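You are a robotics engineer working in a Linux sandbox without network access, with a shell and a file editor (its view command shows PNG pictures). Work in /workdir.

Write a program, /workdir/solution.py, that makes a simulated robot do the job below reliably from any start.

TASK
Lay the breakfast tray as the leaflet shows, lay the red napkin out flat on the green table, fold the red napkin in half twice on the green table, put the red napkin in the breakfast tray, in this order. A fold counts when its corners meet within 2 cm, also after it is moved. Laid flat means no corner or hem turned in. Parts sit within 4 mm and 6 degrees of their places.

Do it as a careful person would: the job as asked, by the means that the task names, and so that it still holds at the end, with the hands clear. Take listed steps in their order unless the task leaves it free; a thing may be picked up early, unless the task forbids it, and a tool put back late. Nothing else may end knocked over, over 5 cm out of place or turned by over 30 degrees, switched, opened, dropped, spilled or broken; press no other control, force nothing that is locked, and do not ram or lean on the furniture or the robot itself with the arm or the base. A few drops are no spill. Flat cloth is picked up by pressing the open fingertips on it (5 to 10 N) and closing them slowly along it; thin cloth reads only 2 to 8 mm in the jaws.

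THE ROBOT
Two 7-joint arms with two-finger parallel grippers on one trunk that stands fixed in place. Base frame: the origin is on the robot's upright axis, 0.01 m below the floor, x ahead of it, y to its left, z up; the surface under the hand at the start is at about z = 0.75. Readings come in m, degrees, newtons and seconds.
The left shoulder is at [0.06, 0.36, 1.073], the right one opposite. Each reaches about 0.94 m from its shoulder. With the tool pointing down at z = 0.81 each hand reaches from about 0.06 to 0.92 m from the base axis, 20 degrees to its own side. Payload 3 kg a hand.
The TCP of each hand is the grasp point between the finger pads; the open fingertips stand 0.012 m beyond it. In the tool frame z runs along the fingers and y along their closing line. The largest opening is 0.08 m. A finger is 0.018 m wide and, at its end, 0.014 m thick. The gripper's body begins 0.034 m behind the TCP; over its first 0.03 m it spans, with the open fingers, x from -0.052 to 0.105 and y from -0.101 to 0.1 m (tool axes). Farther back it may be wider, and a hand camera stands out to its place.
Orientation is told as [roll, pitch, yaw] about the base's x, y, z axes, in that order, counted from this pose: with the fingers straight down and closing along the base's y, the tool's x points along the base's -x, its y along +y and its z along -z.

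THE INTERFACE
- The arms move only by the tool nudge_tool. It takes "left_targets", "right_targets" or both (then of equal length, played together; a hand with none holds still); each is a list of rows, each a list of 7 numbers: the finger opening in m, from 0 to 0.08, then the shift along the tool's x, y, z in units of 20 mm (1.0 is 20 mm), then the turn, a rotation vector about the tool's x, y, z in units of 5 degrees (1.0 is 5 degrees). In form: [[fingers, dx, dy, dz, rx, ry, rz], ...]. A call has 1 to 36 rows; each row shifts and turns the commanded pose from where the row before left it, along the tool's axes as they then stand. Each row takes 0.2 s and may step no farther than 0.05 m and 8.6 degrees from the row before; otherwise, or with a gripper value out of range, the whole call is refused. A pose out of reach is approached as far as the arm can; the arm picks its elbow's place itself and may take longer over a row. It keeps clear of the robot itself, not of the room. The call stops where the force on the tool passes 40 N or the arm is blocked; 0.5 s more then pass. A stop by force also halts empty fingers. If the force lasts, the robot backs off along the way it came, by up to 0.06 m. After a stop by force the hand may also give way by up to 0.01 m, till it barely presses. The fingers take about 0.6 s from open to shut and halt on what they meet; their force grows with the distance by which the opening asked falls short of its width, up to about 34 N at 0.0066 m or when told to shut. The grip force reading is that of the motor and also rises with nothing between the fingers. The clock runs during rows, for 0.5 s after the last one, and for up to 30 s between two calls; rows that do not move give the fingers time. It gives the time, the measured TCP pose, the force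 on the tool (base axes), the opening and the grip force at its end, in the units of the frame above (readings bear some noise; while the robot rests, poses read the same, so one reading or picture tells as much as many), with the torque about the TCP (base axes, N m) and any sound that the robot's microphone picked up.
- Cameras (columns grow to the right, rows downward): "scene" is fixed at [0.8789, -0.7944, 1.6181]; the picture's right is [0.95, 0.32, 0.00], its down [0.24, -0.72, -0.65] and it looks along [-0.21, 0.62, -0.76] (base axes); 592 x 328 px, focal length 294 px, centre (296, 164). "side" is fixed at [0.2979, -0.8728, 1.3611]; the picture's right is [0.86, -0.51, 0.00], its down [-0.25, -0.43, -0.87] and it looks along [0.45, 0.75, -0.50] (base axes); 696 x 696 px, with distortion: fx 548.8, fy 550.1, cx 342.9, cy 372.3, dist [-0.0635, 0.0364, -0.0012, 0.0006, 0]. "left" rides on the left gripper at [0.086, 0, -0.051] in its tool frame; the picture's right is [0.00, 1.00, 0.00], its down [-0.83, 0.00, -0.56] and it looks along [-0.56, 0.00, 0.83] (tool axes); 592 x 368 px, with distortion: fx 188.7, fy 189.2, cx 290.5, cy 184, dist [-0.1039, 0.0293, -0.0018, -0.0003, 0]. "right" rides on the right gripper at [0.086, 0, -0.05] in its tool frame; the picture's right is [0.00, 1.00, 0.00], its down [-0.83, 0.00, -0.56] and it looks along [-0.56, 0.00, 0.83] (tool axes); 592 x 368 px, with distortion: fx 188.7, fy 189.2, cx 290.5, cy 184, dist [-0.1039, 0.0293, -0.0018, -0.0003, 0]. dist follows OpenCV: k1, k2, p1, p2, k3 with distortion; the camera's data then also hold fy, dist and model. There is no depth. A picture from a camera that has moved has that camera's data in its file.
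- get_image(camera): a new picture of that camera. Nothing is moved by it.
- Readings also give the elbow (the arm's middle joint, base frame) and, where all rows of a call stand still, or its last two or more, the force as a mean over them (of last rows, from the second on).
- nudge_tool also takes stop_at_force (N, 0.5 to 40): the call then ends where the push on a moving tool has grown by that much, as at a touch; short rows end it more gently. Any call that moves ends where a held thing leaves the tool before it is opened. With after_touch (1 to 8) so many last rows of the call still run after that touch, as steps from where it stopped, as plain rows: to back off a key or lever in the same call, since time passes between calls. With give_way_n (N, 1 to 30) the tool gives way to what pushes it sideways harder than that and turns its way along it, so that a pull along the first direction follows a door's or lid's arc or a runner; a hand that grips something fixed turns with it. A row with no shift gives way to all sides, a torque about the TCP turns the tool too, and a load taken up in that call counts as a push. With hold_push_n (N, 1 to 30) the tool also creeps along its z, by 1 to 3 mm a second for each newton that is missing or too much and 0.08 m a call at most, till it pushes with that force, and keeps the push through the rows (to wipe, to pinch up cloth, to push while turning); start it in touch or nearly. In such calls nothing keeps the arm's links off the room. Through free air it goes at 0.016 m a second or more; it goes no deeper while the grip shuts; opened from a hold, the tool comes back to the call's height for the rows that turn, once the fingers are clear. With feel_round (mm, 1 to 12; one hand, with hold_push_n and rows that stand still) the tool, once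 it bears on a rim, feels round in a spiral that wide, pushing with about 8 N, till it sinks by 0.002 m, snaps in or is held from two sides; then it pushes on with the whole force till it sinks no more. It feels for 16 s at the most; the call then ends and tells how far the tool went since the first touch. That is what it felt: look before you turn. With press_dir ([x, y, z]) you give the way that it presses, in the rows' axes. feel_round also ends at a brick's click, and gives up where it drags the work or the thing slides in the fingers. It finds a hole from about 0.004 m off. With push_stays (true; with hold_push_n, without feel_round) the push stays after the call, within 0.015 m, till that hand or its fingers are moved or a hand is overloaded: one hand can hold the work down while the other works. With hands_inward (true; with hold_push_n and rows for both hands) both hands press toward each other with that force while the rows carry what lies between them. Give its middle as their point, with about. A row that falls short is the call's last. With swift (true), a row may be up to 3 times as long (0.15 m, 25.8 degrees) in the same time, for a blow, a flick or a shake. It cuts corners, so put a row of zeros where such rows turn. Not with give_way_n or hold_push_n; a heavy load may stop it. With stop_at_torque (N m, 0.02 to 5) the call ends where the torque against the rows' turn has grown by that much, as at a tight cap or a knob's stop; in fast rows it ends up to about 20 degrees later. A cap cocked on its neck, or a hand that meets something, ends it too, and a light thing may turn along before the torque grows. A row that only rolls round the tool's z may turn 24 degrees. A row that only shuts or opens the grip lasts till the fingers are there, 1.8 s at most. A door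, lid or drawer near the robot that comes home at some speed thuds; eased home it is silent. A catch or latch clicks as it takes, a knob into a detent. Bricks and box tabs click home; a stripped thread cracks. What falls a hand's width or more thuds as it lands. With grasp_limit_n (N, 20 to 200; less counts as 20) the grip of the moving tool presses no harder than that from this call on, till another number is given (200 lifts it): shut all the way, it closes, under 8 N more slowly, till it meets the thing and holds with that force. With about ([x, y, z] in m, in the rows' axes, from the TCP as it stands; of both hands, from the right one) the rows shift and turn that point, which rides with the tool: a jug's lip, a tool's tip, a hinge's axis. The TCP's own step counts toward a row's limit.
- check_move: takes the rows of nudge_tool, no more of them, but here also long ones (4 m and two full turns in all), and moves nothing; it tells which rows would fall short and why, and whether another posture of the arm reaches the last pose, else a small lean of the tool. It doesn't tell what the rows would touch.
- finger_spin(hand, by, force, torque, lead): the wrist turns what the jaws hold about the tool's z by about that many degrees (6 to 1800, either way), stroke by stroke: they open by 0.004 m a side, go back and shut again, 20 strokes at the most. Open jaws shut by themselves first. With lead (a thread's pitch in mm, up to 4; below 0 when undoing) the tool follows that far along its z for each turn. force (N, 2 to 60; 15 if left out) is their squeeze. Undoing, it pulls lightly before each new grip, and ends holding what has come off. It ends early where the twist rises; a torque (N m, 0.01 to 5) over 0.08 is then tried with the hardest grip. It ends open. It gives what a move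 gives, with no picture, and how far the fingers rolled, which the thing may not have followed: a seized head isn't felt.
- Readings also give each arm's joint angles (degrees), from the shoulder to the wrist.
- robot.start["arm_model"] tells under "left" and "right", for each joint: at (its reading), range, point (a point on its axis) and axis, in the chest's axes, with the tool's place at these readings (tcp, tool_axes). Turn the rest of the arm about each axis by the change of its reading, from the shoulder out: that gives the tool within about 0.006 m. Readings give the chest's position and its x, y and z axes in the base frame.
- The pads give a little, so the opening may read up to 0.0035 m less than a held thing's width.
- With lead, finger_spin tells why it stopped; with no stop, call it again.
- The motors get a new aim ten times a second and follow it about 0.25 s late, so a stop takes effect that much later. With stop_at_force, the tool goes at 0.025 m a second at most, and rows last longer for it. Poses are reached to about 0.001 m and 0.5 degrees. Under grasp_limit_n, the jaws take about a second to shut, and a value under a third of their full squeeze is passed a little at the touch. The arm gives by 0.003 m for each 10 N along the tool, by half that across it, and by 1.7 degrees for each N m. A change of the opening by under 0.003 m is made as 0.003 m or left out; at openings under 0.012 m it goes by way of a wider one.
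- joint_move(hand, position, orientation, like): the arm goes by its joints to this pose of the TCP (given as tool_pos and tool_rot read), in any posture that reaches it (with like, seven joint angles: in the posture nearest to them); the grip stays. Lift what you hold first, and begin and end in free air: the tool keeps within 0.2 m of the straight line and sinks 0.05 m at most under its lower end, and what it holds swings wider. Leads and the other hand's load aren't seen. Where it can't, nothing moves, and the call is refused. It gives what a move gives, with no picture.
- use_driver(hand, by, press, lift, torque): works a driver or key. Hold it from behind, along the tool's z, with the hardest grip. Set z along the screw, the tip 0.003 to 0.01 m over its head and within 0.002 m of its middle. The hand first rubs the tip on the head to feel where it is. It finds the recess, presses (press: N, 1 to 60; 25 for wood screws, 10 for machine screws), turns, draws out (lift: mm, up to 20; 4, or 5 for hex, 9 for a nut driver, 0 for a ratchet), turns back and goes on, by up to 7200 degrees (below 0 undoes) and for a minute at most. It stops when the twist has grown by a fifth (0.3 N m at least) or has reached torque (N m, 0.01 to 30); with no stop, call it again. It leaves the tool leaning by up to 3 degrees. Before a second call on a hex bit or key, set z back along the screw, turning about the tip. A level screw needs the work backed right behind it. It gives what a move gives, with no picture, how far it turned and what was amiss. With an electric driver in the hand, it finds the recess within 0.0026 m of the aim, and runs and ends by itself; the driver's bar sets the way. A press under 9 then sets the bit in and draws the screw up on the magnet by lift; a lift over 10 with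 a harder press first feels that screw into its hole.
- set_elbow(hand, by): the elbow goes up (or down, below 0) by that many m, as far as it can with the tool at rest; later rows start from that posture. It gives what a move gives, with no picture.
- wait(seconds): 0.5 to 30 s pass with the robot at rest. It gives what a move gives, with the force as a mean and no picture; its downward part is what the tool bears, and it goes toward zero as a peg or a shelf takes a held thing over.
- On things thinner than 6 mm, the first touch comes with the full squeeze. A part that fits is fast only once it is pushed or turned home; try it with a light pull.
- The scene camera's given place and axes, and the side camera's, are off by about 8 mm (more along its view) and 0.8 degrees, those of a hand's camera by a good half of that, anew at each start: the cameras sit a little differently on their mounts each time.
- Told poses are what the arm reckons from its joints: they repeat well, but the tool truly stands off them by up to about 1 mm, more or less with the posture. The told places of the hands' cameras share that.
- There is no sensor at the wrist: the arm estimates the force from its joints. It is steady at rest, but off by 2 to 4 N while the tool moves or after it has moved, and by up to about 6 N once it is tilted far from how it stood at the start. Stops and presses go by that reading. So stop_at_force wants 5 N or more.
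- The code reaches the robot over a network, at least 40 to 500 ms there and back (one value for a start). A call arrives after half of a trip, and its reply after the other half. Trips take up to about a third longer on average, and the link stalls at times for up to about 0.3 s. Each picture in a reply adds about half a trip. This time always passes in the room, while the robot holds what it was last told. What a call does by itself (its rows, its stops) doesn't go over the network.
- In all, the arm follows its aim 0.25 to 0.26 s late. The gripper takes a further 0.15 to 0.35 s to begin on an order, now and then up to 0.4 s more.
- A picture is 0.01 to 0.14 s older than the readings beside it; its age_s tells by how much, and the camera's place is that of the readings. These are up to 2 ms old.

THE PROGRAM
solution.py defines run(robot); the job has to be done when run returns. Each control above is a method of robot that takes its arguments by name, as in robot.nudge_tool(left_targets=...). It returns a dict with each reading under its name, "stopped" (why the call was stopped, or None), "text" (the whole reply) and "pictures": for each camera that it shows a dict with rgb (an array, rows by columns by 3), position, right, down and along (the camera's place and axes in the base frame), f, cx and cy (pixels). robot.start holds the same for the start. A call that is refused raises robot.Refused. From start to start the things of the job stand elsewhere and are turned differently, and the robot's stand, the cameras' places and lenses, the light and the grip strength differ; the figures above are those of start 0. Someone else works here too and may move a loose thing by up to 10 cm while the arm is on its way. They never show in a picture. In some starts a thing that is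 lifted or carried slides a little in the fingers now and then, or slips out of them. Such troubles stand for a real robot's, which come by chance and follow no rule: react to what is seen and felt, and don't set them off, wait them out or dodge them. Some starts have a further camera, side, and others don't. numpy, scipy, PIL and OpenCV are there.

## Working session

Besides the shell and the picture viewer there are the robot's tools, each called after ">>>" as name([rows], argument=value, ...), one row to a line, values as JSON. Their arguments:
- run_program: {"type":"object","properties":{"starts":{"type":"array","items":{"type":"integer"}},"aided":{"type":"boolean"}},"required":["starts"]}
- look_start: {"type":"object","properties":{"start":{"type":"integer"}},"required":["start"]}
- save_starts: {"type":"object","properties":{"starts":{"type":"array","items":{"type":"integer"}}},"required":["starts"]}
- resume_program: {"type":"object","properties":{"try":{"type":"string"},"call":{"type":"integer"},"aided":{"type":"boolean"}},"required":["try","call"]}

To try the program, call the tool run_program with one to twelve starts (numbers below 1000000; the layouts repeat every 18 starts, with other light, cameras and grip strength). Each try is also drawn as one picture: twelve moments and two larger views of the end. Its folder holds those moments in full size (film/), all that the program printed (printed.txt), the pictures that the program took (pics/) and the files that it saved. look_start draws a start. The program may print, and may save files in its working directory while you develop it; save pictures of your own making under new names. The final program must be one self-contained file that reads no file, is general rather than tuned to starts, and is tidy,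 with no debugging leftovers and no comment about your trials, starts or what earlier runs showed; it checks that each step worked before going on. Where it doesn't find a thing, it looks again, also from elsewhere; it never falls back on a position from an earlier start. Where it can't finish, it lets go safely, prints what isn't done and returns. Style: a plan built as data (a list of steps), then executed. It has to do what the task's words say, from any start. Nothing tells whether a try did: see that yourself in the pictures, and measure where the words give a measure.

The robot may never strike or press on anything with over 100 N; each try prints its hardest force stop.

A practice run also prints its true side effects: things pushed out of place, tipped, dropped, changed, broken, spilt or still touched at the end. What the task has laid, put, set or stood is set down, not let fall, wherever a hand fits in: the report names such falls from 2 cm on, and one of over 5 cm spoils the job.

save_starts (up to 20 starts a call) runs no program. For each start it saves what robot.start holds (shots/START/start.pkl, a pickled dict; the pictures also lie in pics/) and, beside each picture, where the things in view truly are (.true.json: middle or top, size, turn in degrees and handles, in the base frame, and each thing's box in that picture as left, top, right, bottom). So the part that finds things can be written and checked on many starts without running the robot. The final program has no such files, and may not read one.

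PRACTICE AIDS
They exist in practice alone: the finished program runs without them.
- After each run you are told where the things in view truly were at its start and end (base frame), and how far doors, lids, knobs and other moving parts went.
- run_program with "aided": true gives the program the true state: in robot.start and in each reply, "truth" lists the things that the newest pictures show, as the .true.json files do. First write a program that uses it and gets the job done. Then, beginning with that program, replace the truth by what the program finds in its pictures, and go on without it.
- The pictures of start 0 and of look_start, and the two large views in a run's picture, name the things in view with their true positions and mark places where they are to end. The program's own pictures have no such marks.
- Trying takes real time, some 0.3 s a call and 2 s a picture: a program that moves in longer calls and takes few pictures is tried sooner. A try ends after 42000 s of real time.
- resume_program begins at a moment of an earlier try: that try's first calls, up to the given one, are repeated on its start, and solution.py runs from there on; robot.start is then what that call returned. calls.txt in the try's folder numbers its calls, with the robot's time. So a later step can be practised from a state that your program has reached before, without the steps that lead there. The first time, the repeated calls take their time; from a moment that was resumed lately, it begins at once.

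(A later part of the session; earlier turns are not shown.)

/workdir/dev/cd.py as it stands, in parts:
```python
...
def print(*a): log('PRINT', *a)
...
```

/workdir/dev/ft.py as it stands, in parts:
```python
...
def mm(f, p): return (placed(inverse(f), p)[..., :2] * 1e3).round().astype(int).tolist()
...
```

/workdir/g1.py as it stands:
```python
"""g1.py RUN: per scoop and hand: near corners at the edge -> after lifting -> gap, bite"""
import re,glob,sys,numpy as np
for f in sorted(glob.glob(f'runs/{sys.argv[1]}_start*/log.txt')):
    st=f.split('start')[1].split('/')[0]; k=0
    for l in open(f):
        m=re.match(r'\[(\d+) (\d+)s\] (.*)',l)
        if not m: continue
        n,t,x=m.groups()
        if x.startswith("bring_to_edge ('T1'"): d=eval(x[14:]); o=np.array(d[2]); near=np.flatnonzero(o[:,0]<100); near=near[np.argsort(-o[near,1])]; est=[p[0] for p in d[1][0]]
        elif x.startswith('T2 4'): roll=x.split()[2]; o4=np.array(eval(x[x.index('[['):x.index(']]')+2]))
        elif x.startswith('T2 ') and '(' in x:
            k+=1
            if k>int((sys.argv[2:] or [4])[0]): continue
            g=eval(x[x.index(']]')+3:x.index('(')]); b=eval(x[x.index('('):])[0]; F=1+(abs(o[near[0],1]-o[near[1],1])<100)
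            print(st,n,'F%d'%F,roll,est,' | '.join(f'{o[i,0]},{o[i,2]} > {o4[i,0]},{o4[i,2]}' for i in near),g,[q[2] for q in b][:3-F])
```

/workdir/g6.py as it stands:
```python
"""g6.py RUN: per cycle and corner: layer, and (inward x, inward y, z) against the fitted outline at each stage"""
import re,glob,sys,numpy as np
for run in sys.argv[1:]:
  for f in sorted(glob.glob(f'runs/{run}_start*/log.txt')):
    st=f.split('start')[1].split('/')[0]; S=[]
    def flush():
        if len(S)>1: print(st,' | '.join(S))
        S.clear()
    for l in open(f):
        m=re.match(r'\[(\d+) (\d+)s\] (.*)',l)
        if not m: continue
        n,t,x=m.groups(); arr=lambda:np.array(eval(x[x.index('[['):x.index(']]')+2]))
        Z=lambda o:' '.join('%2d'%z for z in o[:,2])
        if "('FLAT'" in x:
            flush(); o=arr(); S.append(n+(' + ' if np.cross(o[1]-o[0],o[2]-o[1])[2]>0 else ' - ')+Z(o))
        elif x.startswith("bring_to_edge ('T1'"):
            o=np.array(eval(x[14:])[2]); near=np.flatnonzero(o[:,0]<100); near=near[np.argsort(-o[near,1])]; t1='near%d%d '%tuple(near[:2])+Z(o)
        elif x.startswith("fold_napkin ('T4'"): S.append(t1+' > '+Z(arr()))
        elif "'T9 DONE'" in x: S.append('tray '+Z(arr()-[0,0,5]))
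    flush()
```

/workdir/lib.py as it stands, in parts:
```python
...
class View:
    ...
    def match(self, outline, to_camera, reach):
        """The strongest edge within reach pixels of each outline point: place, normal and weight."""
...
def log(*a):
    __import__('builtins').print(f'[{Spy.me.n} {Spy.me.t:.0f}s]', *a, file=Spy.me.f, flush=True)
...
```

```bash
cd /workdir
cat src/50_arms.py; sed -n 95,190p src/60_bench.py; cat dev/r6.py dev/e20.py dev/e24.py dev/x.py; python g1.py 146 20 | head -50
```

```text
# ---------------------------------------------------------------- moving the arms

ROW_TIME, MAX_ROWS = 0.2, 36
SIDE = {"left": 1.0, "right": -1.0}
MIRROR = {hand: np.diag([1, side, 1, 1]) for hand, side in SIDE.items()}
MIDDLE_YAW = {"left": -60.0, "right": 60.0}
WRIST_BEHIND_TCP, WRIST_OFFSET, WRIST_REACH = 0.207, 0.088, (0.235, 0.705)
# A posture is the range in which the elbow stands outward of the line to the hand, and joint angles like it.
ELBOW_UP, ELBOW_OUT = ((-0.03, 0.06), [5, 10, 10, 105, 0, 70]), ((0.08, 0.25), [-55, 35, 85, 105, -35, 80])
SQUEEZE = 21


def other(hand):
    return HANDS[1 - HANDS.index(hand)]


class Arms:
    """Moves the tools through poses given in the base frame, and takes the hands' pictures."""

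    def __init__(self, robot):
        self.robot = robot
        self.state = robot.wait(seconds=0.5)
        self.aim = {hand: self.measured(hand) for hand in HANDS}
        self.gap = {hand: self.opening(hand) for hand in HANDS}
        self.mount = {}
        for hand in HANDS:
            picture = robot.get_image(camera=hand)["pictures"][hand]
            self.mount[hand] = Mount(inverse(tool_frame(self.aim[hand])) @ camera_frame(picture))
        chest = frame(np.array(self.state["chest axes"]).T, self.state["chest position"])
        self.shoulder = {"left": placed(chest, [0.06, 0.36, 0]), "right": placed(chest, [0.06, -0.36, 0])}

    def measured(self, hand):
        return self.unwound(hand, np.r_[self.state[hand + "_tool_pos"], self.state[hand + "_tool_rot"]])

    def opening(self, hand):
        return float(np.clip(self.state[hand + "_finger_gap"], 0, OPEN))

    def shut(self, hand):
        """Shut the fingers gently; gives the width of what is between them."""
        self.jaws({hand: 0.0}, grasp_limit_n=SQUEEZE)
        return self.opening(hand)

    def force(self, hand):
        return np.array(self.state[hand + "_force"], float)

    @staticmethod
    def unwound(hand, p):
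        """The pose with its yaw counted the way round that this wrist can turn."""
        return np.r_[p[:5], wrapped(p[5], MIDDLE_YAW[hand])]

    def outward(self, hand, p):
        """The level line from the shoulder to this point or pose."""
        return at_height(p[:3] - self.shoulder[hand], 0)

    def ease(self, hand, p):
        """About how far the pose lies within the arm's range; below zero it is out of reach."""
        tool = tool_frame(p)
        pointing = tool[:3, 2]
        flange = tool[:3, 3] - WRIST_BEHIND_TCP * pointing - self.shoulder[hand]
        outward = unit(flange - (flange @ pointing) * pointing)
        stretch = norm(flange - WRIST_OFFSET * outward)
        twist = np.degrees(np.arctan2(tool[:3, 1] @ outward, -tool[:3, 0] @ outward))
        twist = abs(wrapped(twist + 45 * np.sign(MIDDLE_YAW[hand])))
        forearm = np.degrees(np.arccos(np.clip((stretch ** 2 + 0.0476) / (0.786 * stretch), -1, 1)))
        bend = angle_between(flange - WRIST_OFFSET * outward, pointing) - forearm - 12
        return min(stretch - WRIST_REACH[0], WRIST_REACH[1] - stretch, (145 - twist) / 500, (bend + 22) / 500)

    def wrist_frame(self, hand, p):
        flange = placed(tool_frame(p), [0, 0, -WRIST_BEHIND_TCP])
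        return level_frame(flange, bearing(flange - self.shoulder[hand])) @ MIRROR[hand]

    def gap_between(self, poses):
        """About how far the hands and the forearms stay apart in these poses."""
        hands = [placed(tool_frame(p), HAND_BODY) for p in poses.values()]
        forearms = [placed(self.wrist_frame(hand, p), FOREARM)[:, :2] for hand, p in poses.items()]
        return min(cdist(*hands).min(), cdist(*forearms).min() - 2 * FOREARM_RADIUS)

    def elbow_outward(self, hand):
        outward = SIDE[hand] * heading(bearing(self.outward(hand, self.aim[hand])) + 90)
        return (self.state[hand + "_elbow"] - self.shoulder[hand]) @ outward

    def set_elbow(self, hand, posture):
        """Undo the drift of the elbow and the upper arm, so that the forearms keep apart; the tool ends where it is."""
        (least, most), joints = posture
        twist = self.state[hand + "_joint angles"][2] - joints[2]
        if abs(twist) > 25 or not least < self.elbow_outward(hand) < most:
            self.swing(hand, self.aim[hand], joints)

    def swing(self, hand, p, joints):
        """Go to the pose by the joints, into a posture like this one, if the robot can."""
        with suppress(self.robot.Refused):
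            self.state = self.robot.joint_move(hand=hand, position=p[:3].tolist(), orientation=p[3:].tolist(),
                                               like=joints + list(self.state[hand + "_joint angles"][len(joints):]))
            self.aim[hand] = self.measured(hand)

    def raise_elbows(self):
        """With the tools at rest, raise an elbow that has sunk toward the other arm."""
        for hand in HANDS:
            if self.elbow_outward(hand) < -0.08:
                with suppress(self.robot.Refused):
                    self.state = self.robot.set_elbow(hand=hand, by=0.2)
                    self.aim[hand] = self.measured(hand)

    def steps(self, paths, speed):
        """For each hand, its aim and then one pose a row along its path; the hands keep time."""
        stops = {hand: [self.aim[hand]] + [self.unwound(hand, p) for p in path] for hand, path in paths.items()}
        legs = np.array([np.diff(way, axis=0) for way in stops.values()])
        rows = np.maximum(norm(legs[..., :3]) / (speed * ROW_TIME), abs(legs[..., 3:]).sum(-1) / 8.4)
        counts = np.maximum(np.ceil(rows.max(axis=0) - 1e-6), 1).astype(int)
        return {hand: np.vstack([way[0]] + [np.linspace(a, b, n + 1)[1:] for a, b, n in zip(way, way[1:], counts)])
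                for hand, way in stops.items()}

    def rows(self, hand, poses):
        frames = [tool_frame(p) for p in poses]
        changes = [inverse(a) @ b for a, b in zip(frames, frames[1:])]
        return [np.r_[self.gap[hand], change[:3, 3] / 0.02,
                      Rotation.from_matrix(change[:3, :3]).as_rotvec(degrees=True) / 5].tolist()
                for change in changes]

    def can_follow(self, paths):
        targets = {}
        for hand, poses in self.steps(paths, 0.24).items():
            some = np.unique(np.linspace(0, len(poses) - 1, MAX_ROWS).round().astype(int))
            targets[hand + "_targets"] = self.rows(hand, poses[some])
        return "would fall short" not in self.robot.check_move(**targets)["text"]

    def follow(self, paths, speed, **options):
        """Play the paths; gives why the robot stopped on the way, or None. A small shortfall is made good."""
        steps = self.steps(paths, speed)
        for first in range(0, len(next(iter(steps.values()))) - 1, MAX_ROWS):
            chunk = {hand: poses[first:first + MAX_ROWS + 1] for hand, poses in steps.items()}
            short = self.play(chunk, options)
            if short and not self.state["stopped"] and all(norm((self.aim[hand] - poses[-1])[:3]) < 0.06
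                                                           for hand, poses in chunk.items()):
                short = self.play(self.steps({hand: poses[-1:] for hand, poses in chunk.items()}, 0.05), options)
            if self.state["stopped"] or short:
                return self.state["stopped"] or "the arm fell short"
        return None

    def play(self, steps, options):
        """Make one call of these steps; tells whether an arm fell short."""
        self.state = self.robot.nudge_tool(
            **{hand + "_targets": self.rows(hand, poses) for hand, poses in steps.items()}, **options)
        arrived = [self.take_aim(hand, poses) for hand, poses in steps.items()]
        return not all(arrived) and "out of reach" in self.state["text"]

    def take_aim(self, hand, poses):
        """Keep track of the commanded pose after a call; tells whether the tool got to the last pose."""
        now = self.measured(hand)
        miss = now - poses[-1]
        close = norm(miss[:3]) < 0.003 and norm(miss[3:]) < 1.5 and not self.state["stopped"]
        self.aim[hand] = poses[-1] + (0.15 if close else 1.0) * miss
        return norm(miss[:3]) < 0.012 and norm(miss[3:]) < 5

    def move(self, paths, speed=0.24, **options):
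        stopped = self.follow(paths, speed, **options)
        if stopped:
            raise Blocked(stopped)

    def go(self, hand, *poses, speed=0.24):
        self.move({hand: poses}, speed)

    def touch(self, hand, goal, force=6, speed=0.012):
        """Move toward the goal till the tool meets something; tells whether it did."""
        return self.follow({hand: [goal]}, speed, stop_at_force=force) is not None

    def jaws(self, gaps, rows=1, pause=0, slides=None, **options):
        """After a pause of rows, bring the fingers of these hands to these openings over so many rows,
        while the hands slide that far along their closing lines."""
        targets = {}
        for hand, gap in gaps.items():
            table = np.zeros((pause + rows, 7))
            table[:, 0] = np.r_[[self.gap[hand]] * pause, np.linspace(self.opening(hand), gap, rows + 1)[1:]]
            table[pause:, 2] = slides[hand] / rows / 0.02 if slides else 0
            targets[hand + "_targets"] = table.tolist()
        self.state = self.robot.nudge_tool(**targets, **options)
        self.gap.update(gaps)
        self.aim.update({hand: self.measured(hand) for hand in slides or ()})

    def glide(self, paths, gap):
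        """Follow short paths slowly and as far as the arms can, while the fingers go evenly to this opening.

        Cloth that gives way between the fingers feels as if it had left them; the hands then go on.
        """
        steps, targets = self.steps(paths, 0.05), {}
        for hand, poses in steps.items():
            table = np.array(self.rows(hand, poses))
            table[:, 0] = np.linspace(self.gap[hand], gap, len(poses))[1:]
            targets[hand + "_targets"], self.gap[hand] = table.tolist(), gap
        self.state = self.robot.nudge_tool(**targets, grasp_limit_n=SQUEEZE)
        for hand, poses in steps.items():
            self.take_aim(hand, poses)
        if "left the tool" in (self.state["stopped"] or ""):
            self.follow({hand: path[-1:] for hand, path in paths.items()}, 0.02)
        elif self.state["stopped"]:
            raise Blocked(self.state["stopped"])

    def rest(self, seconds):
        self.state = self.robot.wait(seconds=seconds)

    def look(self, hand):
        return View(self.robot.get_image(camera=hand)["pictures"][hand], self.mount[hand], self.opening(hand))


        hollow = (abs(in_tray - TRAY_BED[:2]) < TRAY_BED_HALF).all(-1)
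        hollow |= np.any([norm(in_tray - well[:2]) < 0.004 for well in WELLS], axis=0)
        self.ground = np.select([hollow, self.on_tray], [TRAY_FLOOR, TRAY_TOP])
        others = ndimage.binary_fill_holes(~chart.bare & ~chart.cloth & ~self.on_tray) & ~chart.cloth
        self.tall = others & (chart.distance_to(chart.opened(others, 0.05)) < 0.025)
        leaning = np.minimum(LOW + 3.2 * chart.cell * np.cumsum(self.tall, axis=0), TALL)
        low = chart.opened(others & chart.covered & (chart.distance_to(chart.cloth) > 0.025), 0.006)
        self.fixed = np.select([self.tall, low], [leaning, LOW], self.ground)
        self.note_heights()

    def note_heights(self, without=None):
        """Make the maps of what a hand must stay above: with a narrow and with a wide berth."""
        heights = self.fixed.astype(np.float32)
        for part, where in sorted(self.parts.items(), key=lambda item: item[0] is not without):
            skin = placed(where, part.skin)
            apart = norm((self.chart.points - where[:3, 3])[..., :2]) - norm((skin - where[:3, 3])[:, :2]).max()
            if part is not without:
                heights[apart < 0] = skin[:, 2].max() - self.top
            elif skin[:, 2].min() < self.top + 0.003:
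                heights[(apart < 0.03) & ~self.tall & ~self.on_tray] = 0
        self.heights = [cv2.dilate(heights, cv2.getStructuringElement(cv2.MORPH_ELLIPSE, (n, n))) for n in (3, 7, 13)]

    def clearance(self, points, berth=0):
        return (points[..., 2] - self.top - self.chart.read(self.heights[berth], points)).min()

    def room(self, hand, p):
        """By how much the pose is within reach, and the hand and its wrist clear of things and of the wall behind."""
        body = np.vstack([placed(tool_frame(p), HAND_BODY), placed(self.arms.wrist_frame(hand, p), UNDER_WRIST)])
        return min(self.arms.ease(hand, p), self.clearance(body, 1) - 0.008, self.before_wall(body).min())

    def before_wall(self, points):
        return self.table_half[0] - 0.005 - (points - self.table[:3, 3]) @ self.table[:3, 0]

    def within_edges(self, points):
        return (self.table_half - abs(placed(inverse(self.table), points)[..., :2])).min(axis=-1)

    def reaching(self, hand, point, yaw):
        """The pose at this point with the fingers down, or leaning no more than it takes to have room there."""
        upright, outward = pose(point, yaw), self.arms.outward(hand, point)
        if self.room(hand, upright) > 0.004:
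            return upright
        poses = [pose(point, yaw, lean) for lean in sorted(range(-18, 25, 3), key=abs)]
        if point[2] > self.top + 0.09 and norm(outward) > 0.5:
            poses += [tipped(upright, outward, tilt) for tilt in range(3, 61, 3)]
        return max(poses, key=lambda p: min(self.room(hand, p), 0.006))

    def times_tried(self, p):
        """How often fingers have stood about like this of late, to no avail."""
        return sum(norm(q[:2] - p[:2]) < 0.025 and abs(wrapped(q[5] - p[5], 0, 180)) < 25 for q in self.tried)

    def aloft(self, hand, p, height):
        """The pose raised to at least this height, and moved in or out as far as the arm needs there."""
        up, outward = at_height(p, max(p[2], self.top + height)), np.r_[unit(self.arms.outward(hand, p)), 0, 0, 0]
        return max((up + by * outward for by in (0, 0.02, -0.02, 0.04, -0.04)),
                   key=lambda q: min(self.arms.ease(hand, q), 0.005))

    def route(self, hand, goal, height):
        """Up, across and down to the goal, in a bow toward the robot if something tall is in the way."""
        start, goal = self.arms.aim[hand], self.arms.unwound(hand, goal)
        up, over = (self.aloft(hand, p, height) for p in (start, goal))
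        for bow in (0.0, 0.06, 0.12, 0.2):
            back = np.r_[-bow * self.table[:3, 0], 0, 0, 0]
            way = [up, 0.8 * up + 0.2 * over + back, 0.2 * up + 0.8 * over + back, over]
            passed = np.vstack([np.linspace(a, b, 8)[1:] for a, b in zip(way, way[1:])])[2:-3]
            if self.heights is None or min(self.clearance(placed(tool_frame(p), HAND_BODY), 1) for p in passed) > 0:
                break
        return way + [goal]

    def travel(self, goals, height=OVER_THINGS, speed=0.24):
        self.arms.move({hand: self.route(hand, goal, height) for hand, goal in goals.items()}, speed)

    def untangle(self):
        """Bring the hands apart and up, and the arms into a plain posture. A wrist bent backward rises only outstretched."""
        arms = self.arms
        arms.raise_elbows()
        apart = np.r_[0.025 * unit(arms.aim["left"][:2] - arms.aim["right"][:2]), 0, 0, 0, 0]
        arms.follow({hand: [arms.aim[hand] + side * apart] for hand, side in SIDE.items()}, 0.05)
        for hand in HANDS:
            up = self.aloft(hand, pose(arms.aim[hand][:3], arms.aim[hand][5]), 0.34)
            if arms.state[hand + "_joint angles"][5] < 0:
                up = tipped(up, arms.outward(hand, up), 55)
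            arms.follow({hand: [up]}, 0.1)
            if arms.aim[hand][2] > self.top + 0.3:
                arms.swing(hand, self.reaching(hand, up[:3], MIDDLE_YAW[hand]), ELBOW_UP[1])

    def parked(self, hand):
        return pose([0.36, min(0.54 * SIDE[hand], max(self.table[1, 3] + 0.6, 0.36)), self.top + 0.34])

    def send(self, hand, goal, **options):
        """Bring one hand to the goal and the other one out of its way."""
        idle = other(hand)
        if norm(self.arms.aim[idle][:2] - goal[:2]) < 0.3:
            self.travel({idle: self.parked(idle)})
        self.travel({hand: goal, idle: self.parked(idle)}, **options)


import resource
_judge6 = judge_fold
def judge_fold(b, sheet, fold):
    try: _judge6(b, sheet, fold)
    except Undone:
        if not (len(sheet.views) == 1 or sorted(rel())[1 if fold.width == NAPKIN else 5] <= 20): raise
_put = put_napkin_in_tray
def put_napkin_in_tray(b):
    _put(b); log('T9 CYCLE', rel(), inframe(b.tray)); log('RSS', resource.getrusage(0).ru_maxrss // 1000); raise Undone('again')
trace('slide_packet', lambda r, b, p, *g: ('T6', inframe(g[-1]), rel()))
trace('draw_over_rim', lambda r, b, s, g: ('T7', inframe(g), rel()))
trace('pull_taut', lambda r, b, e, l: (r, round(1e3 * l), rel()))
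trace('turn_on_table', lambda r, b, s, t: ('TWIST', r, round(t)))
trace('hang_by_one_corner', before=lambda b, s: '')
trace('spread_napkin', lambda r, b: ('FLAT', nap(b)))
trace('hang_by_two_corners', before=lambda b, l, lane, d, taut: 'HANG2 %s %d' % ('calm' if taut else 'slack', round(lane[3])))
LIMIT = 2600
time_limit(LIMIT); retrace()
_fh = free_hands
def free_hands(b):
    _fh(b)
    if Spy.me.t > LIMIT + 50 or os.path.exists('/workdir/dev/STOP'): raise TimeUp
run = spied(run)
def _restore(b):
    D = pickle.load(open('/workdir/runs/034_start7/data.pkl', 'rb'))
    for h in HANDS: b.arms.mount[h].error = D['mount'][h][1]
    b.table, b.table_half, b.tray = D['table'], D['half'], D['tray']
    for part, place in [s.arguments for s in ALL[1:6]]: b.parts[part] = seat(b, part, place); b.laid.add(part)
    b.map_table(b.look_around(STANDPOINTS[0])); b.facing = bearing(b.table[:, 0])
ALL = PLAN[:]
def spread_napkin(b): raise TimeUp
PLAN[:] = [Step('restore', _restore, (), 1)] + PLAN[8:] + [Step('end', spread_napkin, (), 1)]
P1 = [[-.03, .02, 35, OPEN, 5], [-.028, -.016, 35, OPEN, 5], [-.003, -.028, 35, OPEN, 7], [-.004, -.019, 35, OPEN, 2], [-.013, -.010, 38, OPEN, 3], [-.013, .004, 40, OPEN, 3], [-.011, .006, 35, .03, 10], [-.004, .014, 30, .014, 6], [.008, .022, 25, 0, 6]]
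PATHS = {0: SCOOP, 1: P1}
TESTS = {f.width: [(.021, 0, 1), (.021, .018, 1), (.015, .012, 0)] for f in (FIRST_FOLD, SECOND_FOLD)}
_pf = plan_flips
def plan_flips(b, fold, bite):
    arms = b.arms
    while bite is BITES[1] and TESTS[fold.width]:
        over, inward, path = TESTS[fold.width].pop(0)
        S = np.array(PATHS[path]); log('T1 TEST', over, inward, path)
        flips = _pf(b, fold, Bite(over, inward, path))
        above = {hand: [flip.fingers_at([0.06, 0.02 * flip.side, 0.13], 15, OPEN)] for hand, flip in flips.items()}
        arms.move(above)
        for hand, flip in flips.items(): arms.swing(hand, arms.aim[hand], SPREAD_WIDE if norm(arms.outward(hand, flip.site[:, 3])) > 0.35 else TUCKED_IN)
        arms.move({hand: [flip.scooping(*S[0, :4])] for hand, flip in flips.items()}, 0.12)
        PICS[0] = (len(S) - 4,)
        scoop(arms, flips, S); scoop(arms, flips, S[[-1, -3, -4, 0]]); arms.move(above)
    PICS[0] = (len(SCOOP) - 4,)
    return _pf(b, fold, bite)
_pair = pair
def pair(b, off=0):
    if off == 0 and max(gaps(b)) > 2.9: _pair(b, off)
import json
def variant():
    q = json.load(open('/workdir/dev/queue.json')); json.dump(q[1:], open('/workdir/dev/queue.json', 'w')); log('VARIANT', q[0]); return q[0]
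def zoom(b, cam='right', box=np.s_[90:340, 140:440]):
    im = np.array(b.robot.get_image(camera=cam)['pictures'][cam]['rgb'], np.float32)[box]
    im = 255 * np.clip(im / np.percentile(im, 99), 0, 1) ** .7
    cv2.imwrite(f'shot_{Spy.me.n:04d}.png', cv2.resize(im, (360, 300), interpolation=cv2.INTER_CUBIC).clip(0, 255).astype(np.uint8)[..., ::-1])
def joints(b): return [np.round(b.arms.state[h + '_joint angles']).astype(int).tolist() for h in HANDS]
100 609 F1 r30 [-22, -21] -23,1 > -18,8 | -18,-3 > -8,12 [1.8, 1.6] [5, -14]
100 668 F2 r34 [-23, -21] -23,1 > -14,23 | -20,0 > -9,22 [2.3, 2.3] [15]
110 438 F1 r41 [-21, -22] -14,-25 > -13,-28 | -17,-15 > -12,-7 [0.0, 2.0] [-41, -21]
110 478 F1 r41 [-19, -16] -12,-12 > -13,-28 | 14,3 > -12,-7 [1.6, 2.0] [2, -17]
110 519 F1 r41 [-20, -17] -9,-11 > -13,-28 | 14,2 > -12,-7 [2.0, 2.0] [-7, -20]
110 559 F1 r41 [-14, -10] -6,0 > -6,0 | 19,1 > 19,0 [1.6, 1.6] [-8, -23]
110 599 F1 r41 [-20, -18] -11,-12 > -18,0 | 12,3 > 16,0 [1.6, 2.0] [-1, -15]
110 656 F2 r39 [-22, -19] -21,12 > -12,29 | -9,11 > -2,20 [2.3, 14.0] [18]
110 709 F2 r39 [-20, -23] -12,2 > -2,20 | -14,1 > -12,29 [1.6, 4.7] [5]
110 751 F2 r39 [-25, -17] -16,0 > -2,20 | -19,0 > -12,29 [2.3, 15.2] [16]
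110 790 F2 r40 [-17, -11] -10,6 > -6,12 | -13,6 > -11,13 [2.3, 2.3] [12]
110 829 F2 r40 [-22, -16] -15,5 > -11,14 | -19,5 > -17,16 [2.3, 2.3] [18]
112 377 F1 r40 [-23, -22] 9,0 > 9,0 | -24,-4 > -18,22 [0.0, 1.8] [-22, 20]
112 449 F1 r40 [-18, -21] -23,-6 > -18,20 | -16,-2 > -13,10 [1.8, 1.8] [17, 12]
112 502 F2 r40 [-23, -19] -15,-11 > -17,17 | -16,-10 > -15,22 [2.4, 2.1] [21]
112 723 F1 r40 [-22, -19] -14,-6 > -14,9 | -13,-13 > -12,15 [1.8, 1.8] [15, 15]
112 776 F2 r39 [-25, -19] -10,-16 > -10,13 | -20,11 > -13,27 [2.4, 2.1] [26]
112 940 F1 r40 [-21, -20] -10,-4 > -10,6 | -15,-10 > -15,14 [1.8, 1.8] [12, 14]
112 993 F2 r39 [-23, -22] -8,-18 > -8,2 | -20,-5 > -13,26 [2.1, 2.1] [17]
114 433 F1 r40 [-20, -22] -1,-19 > -1,-12 | -16,-9 > -18,16 [1.9, 1.8] [-16, 16]
114 487 F2 r39 [-23, -22] -20,-11 > -17,17 | -7,17 > 6,24 [2.2, 2.2] [5]
115 495 F1 r41 [-22, -19] -17,7 > -10,21 | -24,-6 > -20,19 [1.9, 1.9] [9, 14]
115 552 F2 r40 [-22, -20] -15,-7 > -14,15 | -17,-8 > -18,18 [2.4, 2.2] [20]
117 490 F1 r41 [-21, -21] -20,-9 > -19,18 | -24,7 > -14,24 [1.8, 1.8] [12, 10]
117 548 F2 r39 [-23, -21] -14,1 > -12,13 | -20,-6 > -18,17 [2.4, 2.4] [17]
120 544 F1 r32 [-21, -21] -10,-18 > -4,-17 | 2,14 > 3,15 [0.0, 1.6] [-33, -13]
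120 587 F1 r32 [-18, -18] -8,-18 > -4,-17 | 4,16 > 3,15 [0.0, 0.0] [-33, -9]
120 630 F1 r32 [-18, -18] -9,-18 > -4,-17 | 0,16 > 3,15 [0.0, 1.6] [-36, -14]
120 684 F1 r32 [-17, -15] -4,-18 > -5,-18 | -5,16 > -6,17 [0.0, 2.0] [-38, 0]
120 738 F1 r32 [-23, -21] -8,-18 > -6,-18 | -16,-25 > -16,-25 [0.0, 0.0] [-39, -41]
120 792 F1 r32 [-18, -16] -5,-18 > -6,-18 | -23,-11 > -23,-14 [0.0, 0.0] [-39, -28]
120 846 F1 r32 [-29, -27] -6,-26 > -6,-26 | -15,-27 > -16,-26 [0.0, 0.0] [-45, -41]
120 1140 F1 r32 [-22, -21] -20,-10 > -20,-11 | -9,-14 > -15,10 [0.0, 2.0] [-24, 13]
120 1194 F1 r32 [-22, -22] -20,-23 > -19,-27 | -12,-18 > -19,6 [0.0, 2.0] [-48, 19]
120 1248 F1 r32 [-17, -16] -20,-14 > -21,-15 | -8,-15 > -16,4 [0.0, 2.0] [-37, 11]
120 1302 F1 r32 [-27, -25] -11,-35 > -11,-35 | -10,-22 > -1,9 [0.0, 2.0] [-47, -11]
120 1594 F1 r32 [-21, -22] -7,-18 > -6,-18 | -10,-16 > -14,15 [0.0, 2.0] [-35, 16]
120 1636 F1 r32 [-18, -19] -7,-17 > -7,9 | -12,-15 > -16,6 [0.0, 2.0] [-37, 7]
120 1678 F1 r32 [-11, -12] -9,-10 > -9,6 | -8,-15 > -11,2 [1.6, 2.0] [3, 2]
120 1736 F2 r36 [-23, -19] -13,-15 > -13,9 | -17,2 > -13,29 [2.3, 2.3] [20]
120 2147 F1 r31 [-22, -21] -10,-14 > -11,11 | -18,-4 > -3,9 [2.0, 1.6] [-6, 14]
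120 2205 F2 r36 [-23, -24] -19,16 > -12,29 | -21,-3 > -13,16 [2.3, 2.3] [18]
122 503 F1 r39 [-23, -18] -21,1 > -10,26 | -18,1 > -15,14 [1.8, 1.8] [20, 16]
122 559 F2 r40 [-24, -19] -13,-9 > -16,15 | -15,-12 > -17,16 [2.2, 14.5] [14]
122 598 F2 r40 [-21, -18] -13,-9 > -16,15 | -14,-10 > -17,16 [2.2, 2.2] [14]
122 637 F2 r40 [-21, -19] -14,-1 > -17,16 | -14,0 > -16,15 [2.2, 2.2] [9]
122 675 F2 r39 [-14, -15] -9,1 > -8,4 | -9,2 > -9,4 [2.1, 2.2] [8]
122 713 F2 r40 [-21, -20] -15,-6 > -16,7 | -16,-6 > -18,8 [2.2, 2.2] [14]
123 418 F1 r42 [-24, -22] -20,1 > -14,17 | -22,-8 > -15,22 [1.7, 1.9] [11, 11]
123 476 F2 r39 [-22, -21] -16,-6 > -15,10 | -16,-4 > -16,11 [2.2, 2.4] [13]
```

```bash
cd /workdir && cat > g7.py <<'E'
"""g7.py RUNS: F1 scoops per hand: try no, true overhang, measured, corner index/face, droop, reading, bite, landing"""
import re,glob,sys,numpy as np
rows=[]
for run in sys.argv[1:]:
  for f in sorted(glob.glob(f'runs/{run}_start*/log.txt')):
    st=f.split('start')[1].split('/')[0]; k=0; cur=[]
    for l in open(f):
        m=re.match(r'\[(\d+) (\d+)s\] (.*)',l)
        if not m: continue
        n,t,x=m.groups(); arr=lambda:np.array(eval(x[x.index('[['):x.index(']]')+2]))
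        if "('FLAT'" in x: k=0
        elif x.startswith("bring_to_edge ('T1'"):
            d=eval(x[14:]); o=np.array(d[2]); near=np.flatnonzero(o[:,0]<100); near=near[np.argsort(-o[near,1])]; far=np.flatnonzero(o[:,0]>100); far=far[np.argsort(-o[far,1])]; cur=[]
            if len(near)==2 and abs(o[near[0],1]-o[near[1],1])>100:
                k+=1; face='+' if np.cross(o[1]-o[0],o[2]-o[1])[2]>0 else '-'
                cur=[[k,368-o[far[h],0],f'{st:>3} {n:>4} {"LR"[h]} meas {-d[1][0][h][0]} c{near[h]}{face} at {o[near[h],0]},{o[near[h],2]}'] for h in (0,1)]; rows+=cur
        elif x.startswith('T2') and '([[' in x and cur:
            y=x[x.index(']]')+2:]; g=eval(y[:y.index(']')+1]); b=eval(y[y.index('[['):y.index(']]')+2]); o2=arr()
            for h in (0,1):
                if 'reads' not in cur[h][2]: cur[h][2]+=f' > {o2[near[h],0]},{o2[near[h],2]} {x.split()[2]} reads {g[h]} bite {b[h][0]},{b[h][2]}'
        elif x.startswith('T3') and cur: y=x[x.index(']]')+2:]; est3=np.array(eval(y[y.index('[['):y.index(']]')+2]))
        elif x.startswith("fold_napkin ('T4'") and cur:
            o4=arr()
            for h in (0,1): cur[h][2]+=f' LANDS {(o4[near[h]]-np.r_[est3[h],0]).tolist()}'
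for r in sorted(rows,key=lambda r:(r[0]>1,r[1])): print(*r)
E
python g7.py 137 142 144 146 | head -120
```

```text
1 15  98  659 R meas 21 c0+ at -17,-13 > 0,38 r26 reads 1.8 bite 20,12 LANDS [1, 3, 3]
1 15 120 1129 R meas 21 c2+ at -9,-14 > 2,37 r26 reads 2.0 bite 15,13
1 15 123  407 L meas 24 c3+ at -20,1 > 1,36 r26 reads 1.7 bite 15,11 LANDS [0, -4, 1]
1 15 123 1024 L meas 21 c1- at -8,-12 > 4,30 r26 reads 1.9 bite 19,3 LANDS [-10, -7, 18]
1 16 101  880 L meas 21 c1+ at -20,6 > 2,37 r25 reads 1.8 bite 21,7 LANDS [1, 2, 1]
1 16 103 1598 L meas 22 c3+ at -10,16 > 2,36 r26 reads 1.8 bite 21,8 LANDS [0, 0, 1]
1 16 106  658 R meas 21 c3- at -14,-15 > 0,25 r25 reads 14.7 bite 16,-1
1 16  90 1048 R meas 20 c3+ at -15,7 > 1,35 r25 reads 1.8 bite 23,14 LANDS [-4, -2, 1]
1 16 125  452 R meas 22 c0- at -11,-9 > 2,35 r25 reads 1.6 bite 10,14
1 17 102  920 R meas 21 c2- at -13,-8 > 2,34 r26 reads 1.9 bite 19,7
1 18  90  584 L meas 23 c3- at -17,-13 > 1,36 r25 reads 1.8 bite 19,13 LANDS [-1, -3, 4]
1 18  90  584 R meas 21 c2- at -14,-9 > 4,29 r25 reads 1.8 bite 20,8 LANDS [-1, 2, 6]
1 18  90 1048 L meas 20 c2+ at -13,-17 > 6,25 r25 reads 2.2 bite 16,2 LANDS [16, -11, 20]
1 18  95  553 L meas 22 c3+ at -20,-1 > -1,41 r25 reads 2.0 bite 13,18 LANDS [15, -9, 1]
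1 18 100  598 R meas 21 c1+ at -18,-3 > 2,0 r26 reads 1.6 bite -12,-14 LANDS [-16, 22, 21]
1 18 110  427 R meas 22 c1+ at -17,-15 > 9,0 r26 reads 2.0 bite -14,-21
1 18 117  479 R meas 21 c3+ at -24,7 > 4,40 r26 reads 1.8 bite 27,10 LANDS [0, -7, 1]
1 18 120 1583 R meas 22 c2- at -10,-16 > -1,40 r26 reads 2.0 bite 16,16
1 19 102  920 L meas 21 c3- at -5,-15 > 3,22 r26 reads 12.0 bite 15,-4
1 19  95  553 R meas 22 c0+ at -16,2 > 1,35 r25 reads 2.0 bite 18,10 LANDS [-1, 2, 4]
1 19 114  422 L meas 20 c3- at -1,-19 > 10,5 r25 reads 1.9 bite -2,-16 LANDS [-2, -21, 11]
1 19 120  533 R meas 21 c3+ at 2,14 > 21,21 r26 reads 1.6 bite 20,-13
1 19 122  492 L meas 23 c1+ at -21,1 > -1,40 r24 reads 1.8 bite 7,20 LANDS [7, -6, 1]
1 20 106  658 L meas 24 c0- at -17,-6 > 2,32 r25 reads 1.8 bite 19,7
1 20  91  707 R meas 17 c2- at -17,-12 > 0,38 r28 reads 1.8 bite 8,18 LANDS [6, 8, 8]
1 20 115  484 L meas 22 c3+ at -17,7 > 2,37 r26 reads 1.9 bite 21,9 LANDS [-1, 0, 1]
1 20 115  484 R meas 19 c0+ at -24,-6 > 0,41 r26 reads 1.9 bite 22,14 LANDS [10, 1, 12]
1 20 120 2136 L meas 22 c2+ at -10,-14 > 7,23 r27 reads 2.0 bite 18,-6 LANDS [14, -4, 18]
1 20 123 1024 R meas 18 c0- at -11,-17 > 0,38 r26 reads 1.7 bite 24,11 LANDS [0, 0, 11]
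1 21 100  336 L meas 19 c0+ at -20,-5 > 4,30 r26 reads 1.8 bite 19,3
1 21 103 1598 R meas 23 c0+ at -19,-7 > 0,37 r26 reads 1.8 bite 9,17 LANDS [0, 6, 8]
1 21  91  707 L meas 22 c3- at -11,16 > 2,35 r28 reads 1.8 bite 24,3 LANDS [6, 1, 6]
1 21  98  659 L meas 23 c3+ at -16,9 > 2,35 r26 reads 1.8 bite 24,7 LANDS [-2, 2, 0]
1 21  98  905 L meas 21 c1+ at -22,-10 > -1,42 r26 reads 1.8 bite 7,21 LANDS [15, -10, 1]
1 21 112  438 L meas 18 c1+ at -23,-6 > 0,39 r25 reads 1.8 bite 15,17 LANDS [0, 0, 3]
1 21 112  929 R meas 20 c2+ at -15,-10 > 1,34 r25 reads 1.8 bite 11,14 LANDS [-2, 6, 4]
1 21 114  422 R meas 22 c2- at -16,-9 > 0,38 r25 reads 1.8 bite 15,16 LANDS [17, 4, 1]
1 21 120 2136 R meas 21 c3+ at -18,-4 > 2,35 r27 reads 1.6 bite 6,14 LANDS [2, 15, 2]
1 21 123  407 R meas 22 c0+ at -22,-8 > 0,38 r26 reads 1.9 bite 23,11 LANDS [6, 1, 7]
1 22  93  434 R meas 24 c0+ at -16,-6 > 2,36 r24 reads 1.7 bite 18,8 LANDS [8, 2, 6]
1 22 112  438 R meas 21 c2+ at -16,-2 > 2,33 r25 reads 1.8 bite 17,12 LANDS [-1, 1, 11]
1 23   7   28 R meas 22 c0- at -24,-7 > 1,37 r26 reads 1.8 bite 16,13 LANDS [0, 6, 10]
1 23 120  533 L meas 21 c2+ at -10,-18 > -12,-18 r26 reads 0.0 bite 7,-33
1 23 120 1583 L meas 21 c3- at -7,-18 > -7,-19 r26 reads 0.0 bite 3,-35
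1 24   7   28 R meas 22 c0- at -24,-7 > 4,37 r26 reads 1.8 bite 34,5
1 24 112  366 R meas 22 c2+ at -24,-4 > -2,39 r25 reads 1.8 bite 8,20
1 24 112  712 R meas 19 c2+ at -13,-13 > 2,35 r25 reads 1.8 bite 17,15 LANDS [-3, 1, 7]
1 24 120 1129 L meas 22 c1+ at -20,-10 > -20,-12 r26 reads 0.0 bite 8,-24
1 24 122  492 R meas 18 c2+ at -18,1 > 2,36 r24 reads 1.8 bite 12,16 LANDS [-3, 3, 2]
1 25 100  336 R meas 20 c1+ at -18,-8 > -2,35 r26 reads 12.6 bite 19,10
1 25 112  929 L meas 21 c1+ at -10,-4 > 2,33 r25 reads 1.8 bite 8,12 LANDS [-3, -6, 7]
1 26 112  712 L meas 22 c1+ at -14,-6 > 1,37 r25 reads 1.8 bite 11,15 LANDS [-4, -7, 20]
1 27  98  905 R meas 22 c2+ at -22,-6 > 1,37 r26 reads 1.8 bite 16,13 LANDS [-1, 6, 13]
1 27   7   28 L meas 22 c1- at -12,-11 > -4,38 r26 reads 12.3 bite 20,14
1 28   7   28 L meas 22 c1- at -12,-11 > -1,40 r26 reads 1.8 bite 8,18 LANDS [18, -6, 2]
1 28 100  598 L meas 22 c0+ at -23,1 > 2,34 r26 reads 1.8 bite 28,5 LANDS [-1, 9, 8]
1 28 117  479 L meas 21 c2+ at -20,-9 > 0,38 r26 reads 1.8 bite 20,12 LANDS [7, -11, 2]
1 31  93  434 L meas 22 c3+ at -26,5 > -2,41 r24 reads 1.7 bite 19,21 LANDS [14, 3, 1]
1 31 112  366 L meas 23 c1+ at 9,0 > 8,0 r25 reads 0.0 bite 16,-22
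1 33 101  880 R meas 21 c2+ at -22,-4 > -1,42 r25 reads 1.8 bite 14,19 LANDS [11, 11, 15]
1 38 125  452 L meas 22 c1- at -12,-36 > -15,-37 r25 reads 0.0 bite 2,-46
1 41 110  427 L meas 21 c0+ at -14,-25 > -13,-28 r26 reads 0.0 bite 5,-41
3 12 120 1667 L meas 11 c3- at -9,-10 > -2,32 r26 reads 1.6 bite 30,3 LANDS [-2, -7, 13]
3 12 120 1667 R meas 12 c2- at -8,-15 > -4,28 r26 reads 2.0 bite 34,2 LANDS [-1, 3, 7]
4 12 125  571 R meas 13 c0- at -9,0 > 5,27 r25 reads 1.6 bite 26,5
4 13 125  571 L meas 14 c1- at -15,-3 > 1,36 r25 reads 1.6 bite 22,11
4 14 110  548 R meas 10 c1+ at 19,1 > 14,0 r25 reads 1.6 bite 22,-23
3 15 102  999 R meas 20 c2- at -14,-8
5 15 102 1071 R meas 19 c2- at -14,-8
6 15 102 1107 R meas 19 c2- at -14,-8
9 15 102 1222 R meas 18 c2- at -15,-7
2 16 102  963 R meas 20 c2- at -15,-8
4 16 102 1035 R meas 20 c2- at -15,-8
8 16 102 1179 R meas 20 c2- at -15,-8 > 2,35 r26 reads 1.9 bite 15,9
3 16   7  113 L meas 14 c1- at -16,-7 > 1,37 r25 reads 1.8 bite 26,9
4 16 120  673 L meas 17 c2+ at -4,-18 > -5,-18 r26 reads 0.0 bite 13,-38
2 16 125  491 R meas 19 c0- at -9,-13 > 4,31 r25 reads 1.6 bite 14,10
7 17 102 1143 R meas 20 c2- at -14,-8
2 17 106  701 R meas 16 c3- at -12,-16 > 0,40 r25 reads 1.8 bite 17,13 LANDS [13, 8, 14]
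3 17   7  113 R meas 15 c0- at -16,1 > 1,31 r25 reads 1.8 bite 28,3
2 18 102  963 L meas 19 c3- at -4,-17
9 18 102 1222 L meas 19 c3- at -4,-17
2 18 120  575 L meas 18 c2+ at -8,-18 > -8,-18 r26 reads 0.0 bite 2,-33
2 18 120  575 R meas 18 c3+ at 4,16 > 4,16 r26 reads 0.0 bite 18,-9
6 18 120  781 L meas 18 c2+ at -5,-18 > -6,-18 r26 reads 0.0 bite 23,-39
2 18 120 1625 R meas 19 c2- at -12,-15 > -4,33 r26 reads 2.0 bite 32,7
2 18 125  491 L meas 20 c1- at -17,-11 > 0,39 r25 reads 1.6 bite 9,17
3 18 125  531 R meas 21 c0- at -10,-13 > -2,29 r25 reads 1.6 bite 30,10
5 18 125  610 R meas 19 c0- at -11,-10 > -1,33 r25 reads 1.6 bite 30,14 LANDS [0, 3, 4]
3 19 102  999 L meas 19 c3- at -4,-17
4 19 102 1035 L meas 19 c3- at -4,-17
7 19 102 1143 L meas 18 c3- at -4,-17
8 19 102 1179 L meas 18 c3- at -4,-17 > -2,28 r26 reads 13.2 bite 16,4
3 19 120  618 L meas 18 c2+ at -9,-18 > -11,-17 r26 reads 0.0 bite 21,-36
3 19 120 1237 R meas 16 c2+ at -8,-15 > -10,35 r26 reads 2.0 bite 32,11
2 19 120 1625 L meas 18 c3- at -7,-17 > -8,-16 r26 reads 0.0 bite 22,-37
3 19 125  531 L meas 19 c1- at -17,-8 > -5,36 r25 reads 1.6 bite 28,12
5 20 102 1071 L meas 17 c3- at -4,-17
6 20 102 1107 L meas 19 c3- at -4,-17
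2 20   7   71 R meas 19 c0- at -20,-3 > 3,33 r26 reads 1.8 bite 15,8
5 20   7  196 R meas 19 c0- at -19,-7 > 1,36 r26 reads 1.8 bite 20,10 LANDS [-2, 0, 8]
2 20 110  466 R meas 16 c1+ at 14,3 > 4,1 r26 reads 2.0 bite 10,-17
3 20 110  507 R meas 17 c1+ at 14,2 > 8,0 r25 reads 2.0 bite 26,-20
5 20 125  610 L meas 19 c1- at -19,-10 > -4,38 r25 reads 1.6 bite 29,12 LANDS [-1, -8, 9]
5 21   7  196 L meas 19 c1- at -16,-12 > -1,41 r26 reads 1.8 bite 9,19 LANDS [18, -4, 1]
5 21 110  588 R meas 18 c1+ at 12,3 > -3,1 r25 reads 2.0 bite 25,-15 LANDS [9, 12, 5]
3 21 120  618 R meas 18 c3+ at 0,16 > 14,21 r26 reads 1.6 bite 39,-14
2 22 100  395 L meas 18 c0+ at -22,-2 > 3,31 r26 reads 1.8 bite 19,4
3 22 100  453 L meas 17 c0+ at -22,-4 > 2,34 r26 reads 1.8 bite 18,8
4 22 100  511 L meas 17 c0+ at -22,-3 > 2,32 r26 reads 1.8 bite 15,7
6 22 100  627 L meas 17 c0+ at -22,-3 > 2,35 r26 reads 1.8 bite 16,9
7 22 100  686 L meas 18 c0+ at -22,-3 > 2,34 r26 reads 1.8 bite 17,8
12 22 100  977 L meas 17 c0+ at -22,-3 > 2,34 r26 reads 1.8 bite 15,8
2 22 106  701 L meas 18 c0- at -16,-9 > 2,34 r25 reads 1.8 bite 15,11 LANDS [-2, -5, 1]
2 22   7   71 L meas 19 c1- at -15,-12 > 0,38 r26 reads 1.8 bite 13,15
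5 22 120  727 L meas 23 c2+ at -8,-18 > -9,-18 r26 reads 0.0 bite 25,-39
5 23 100  569 L meas 18 c0+ at -23,-3 > 2,33 r26 reads 1.8 bite 18,7
5 23 100  569 R meas 17 c1+ at -16,-12 > -17,-11 r26 reads 0.0 bite 9,-24
8 23 100  745 L meas 18 c0+ at -23,-3 > 2,33 r26 reads 1.8 bite 18,7
9 23 100  803 L meas 18 c0+ at -22,-2 > 3,33 r26 reads 1.6 bite 18,6
```

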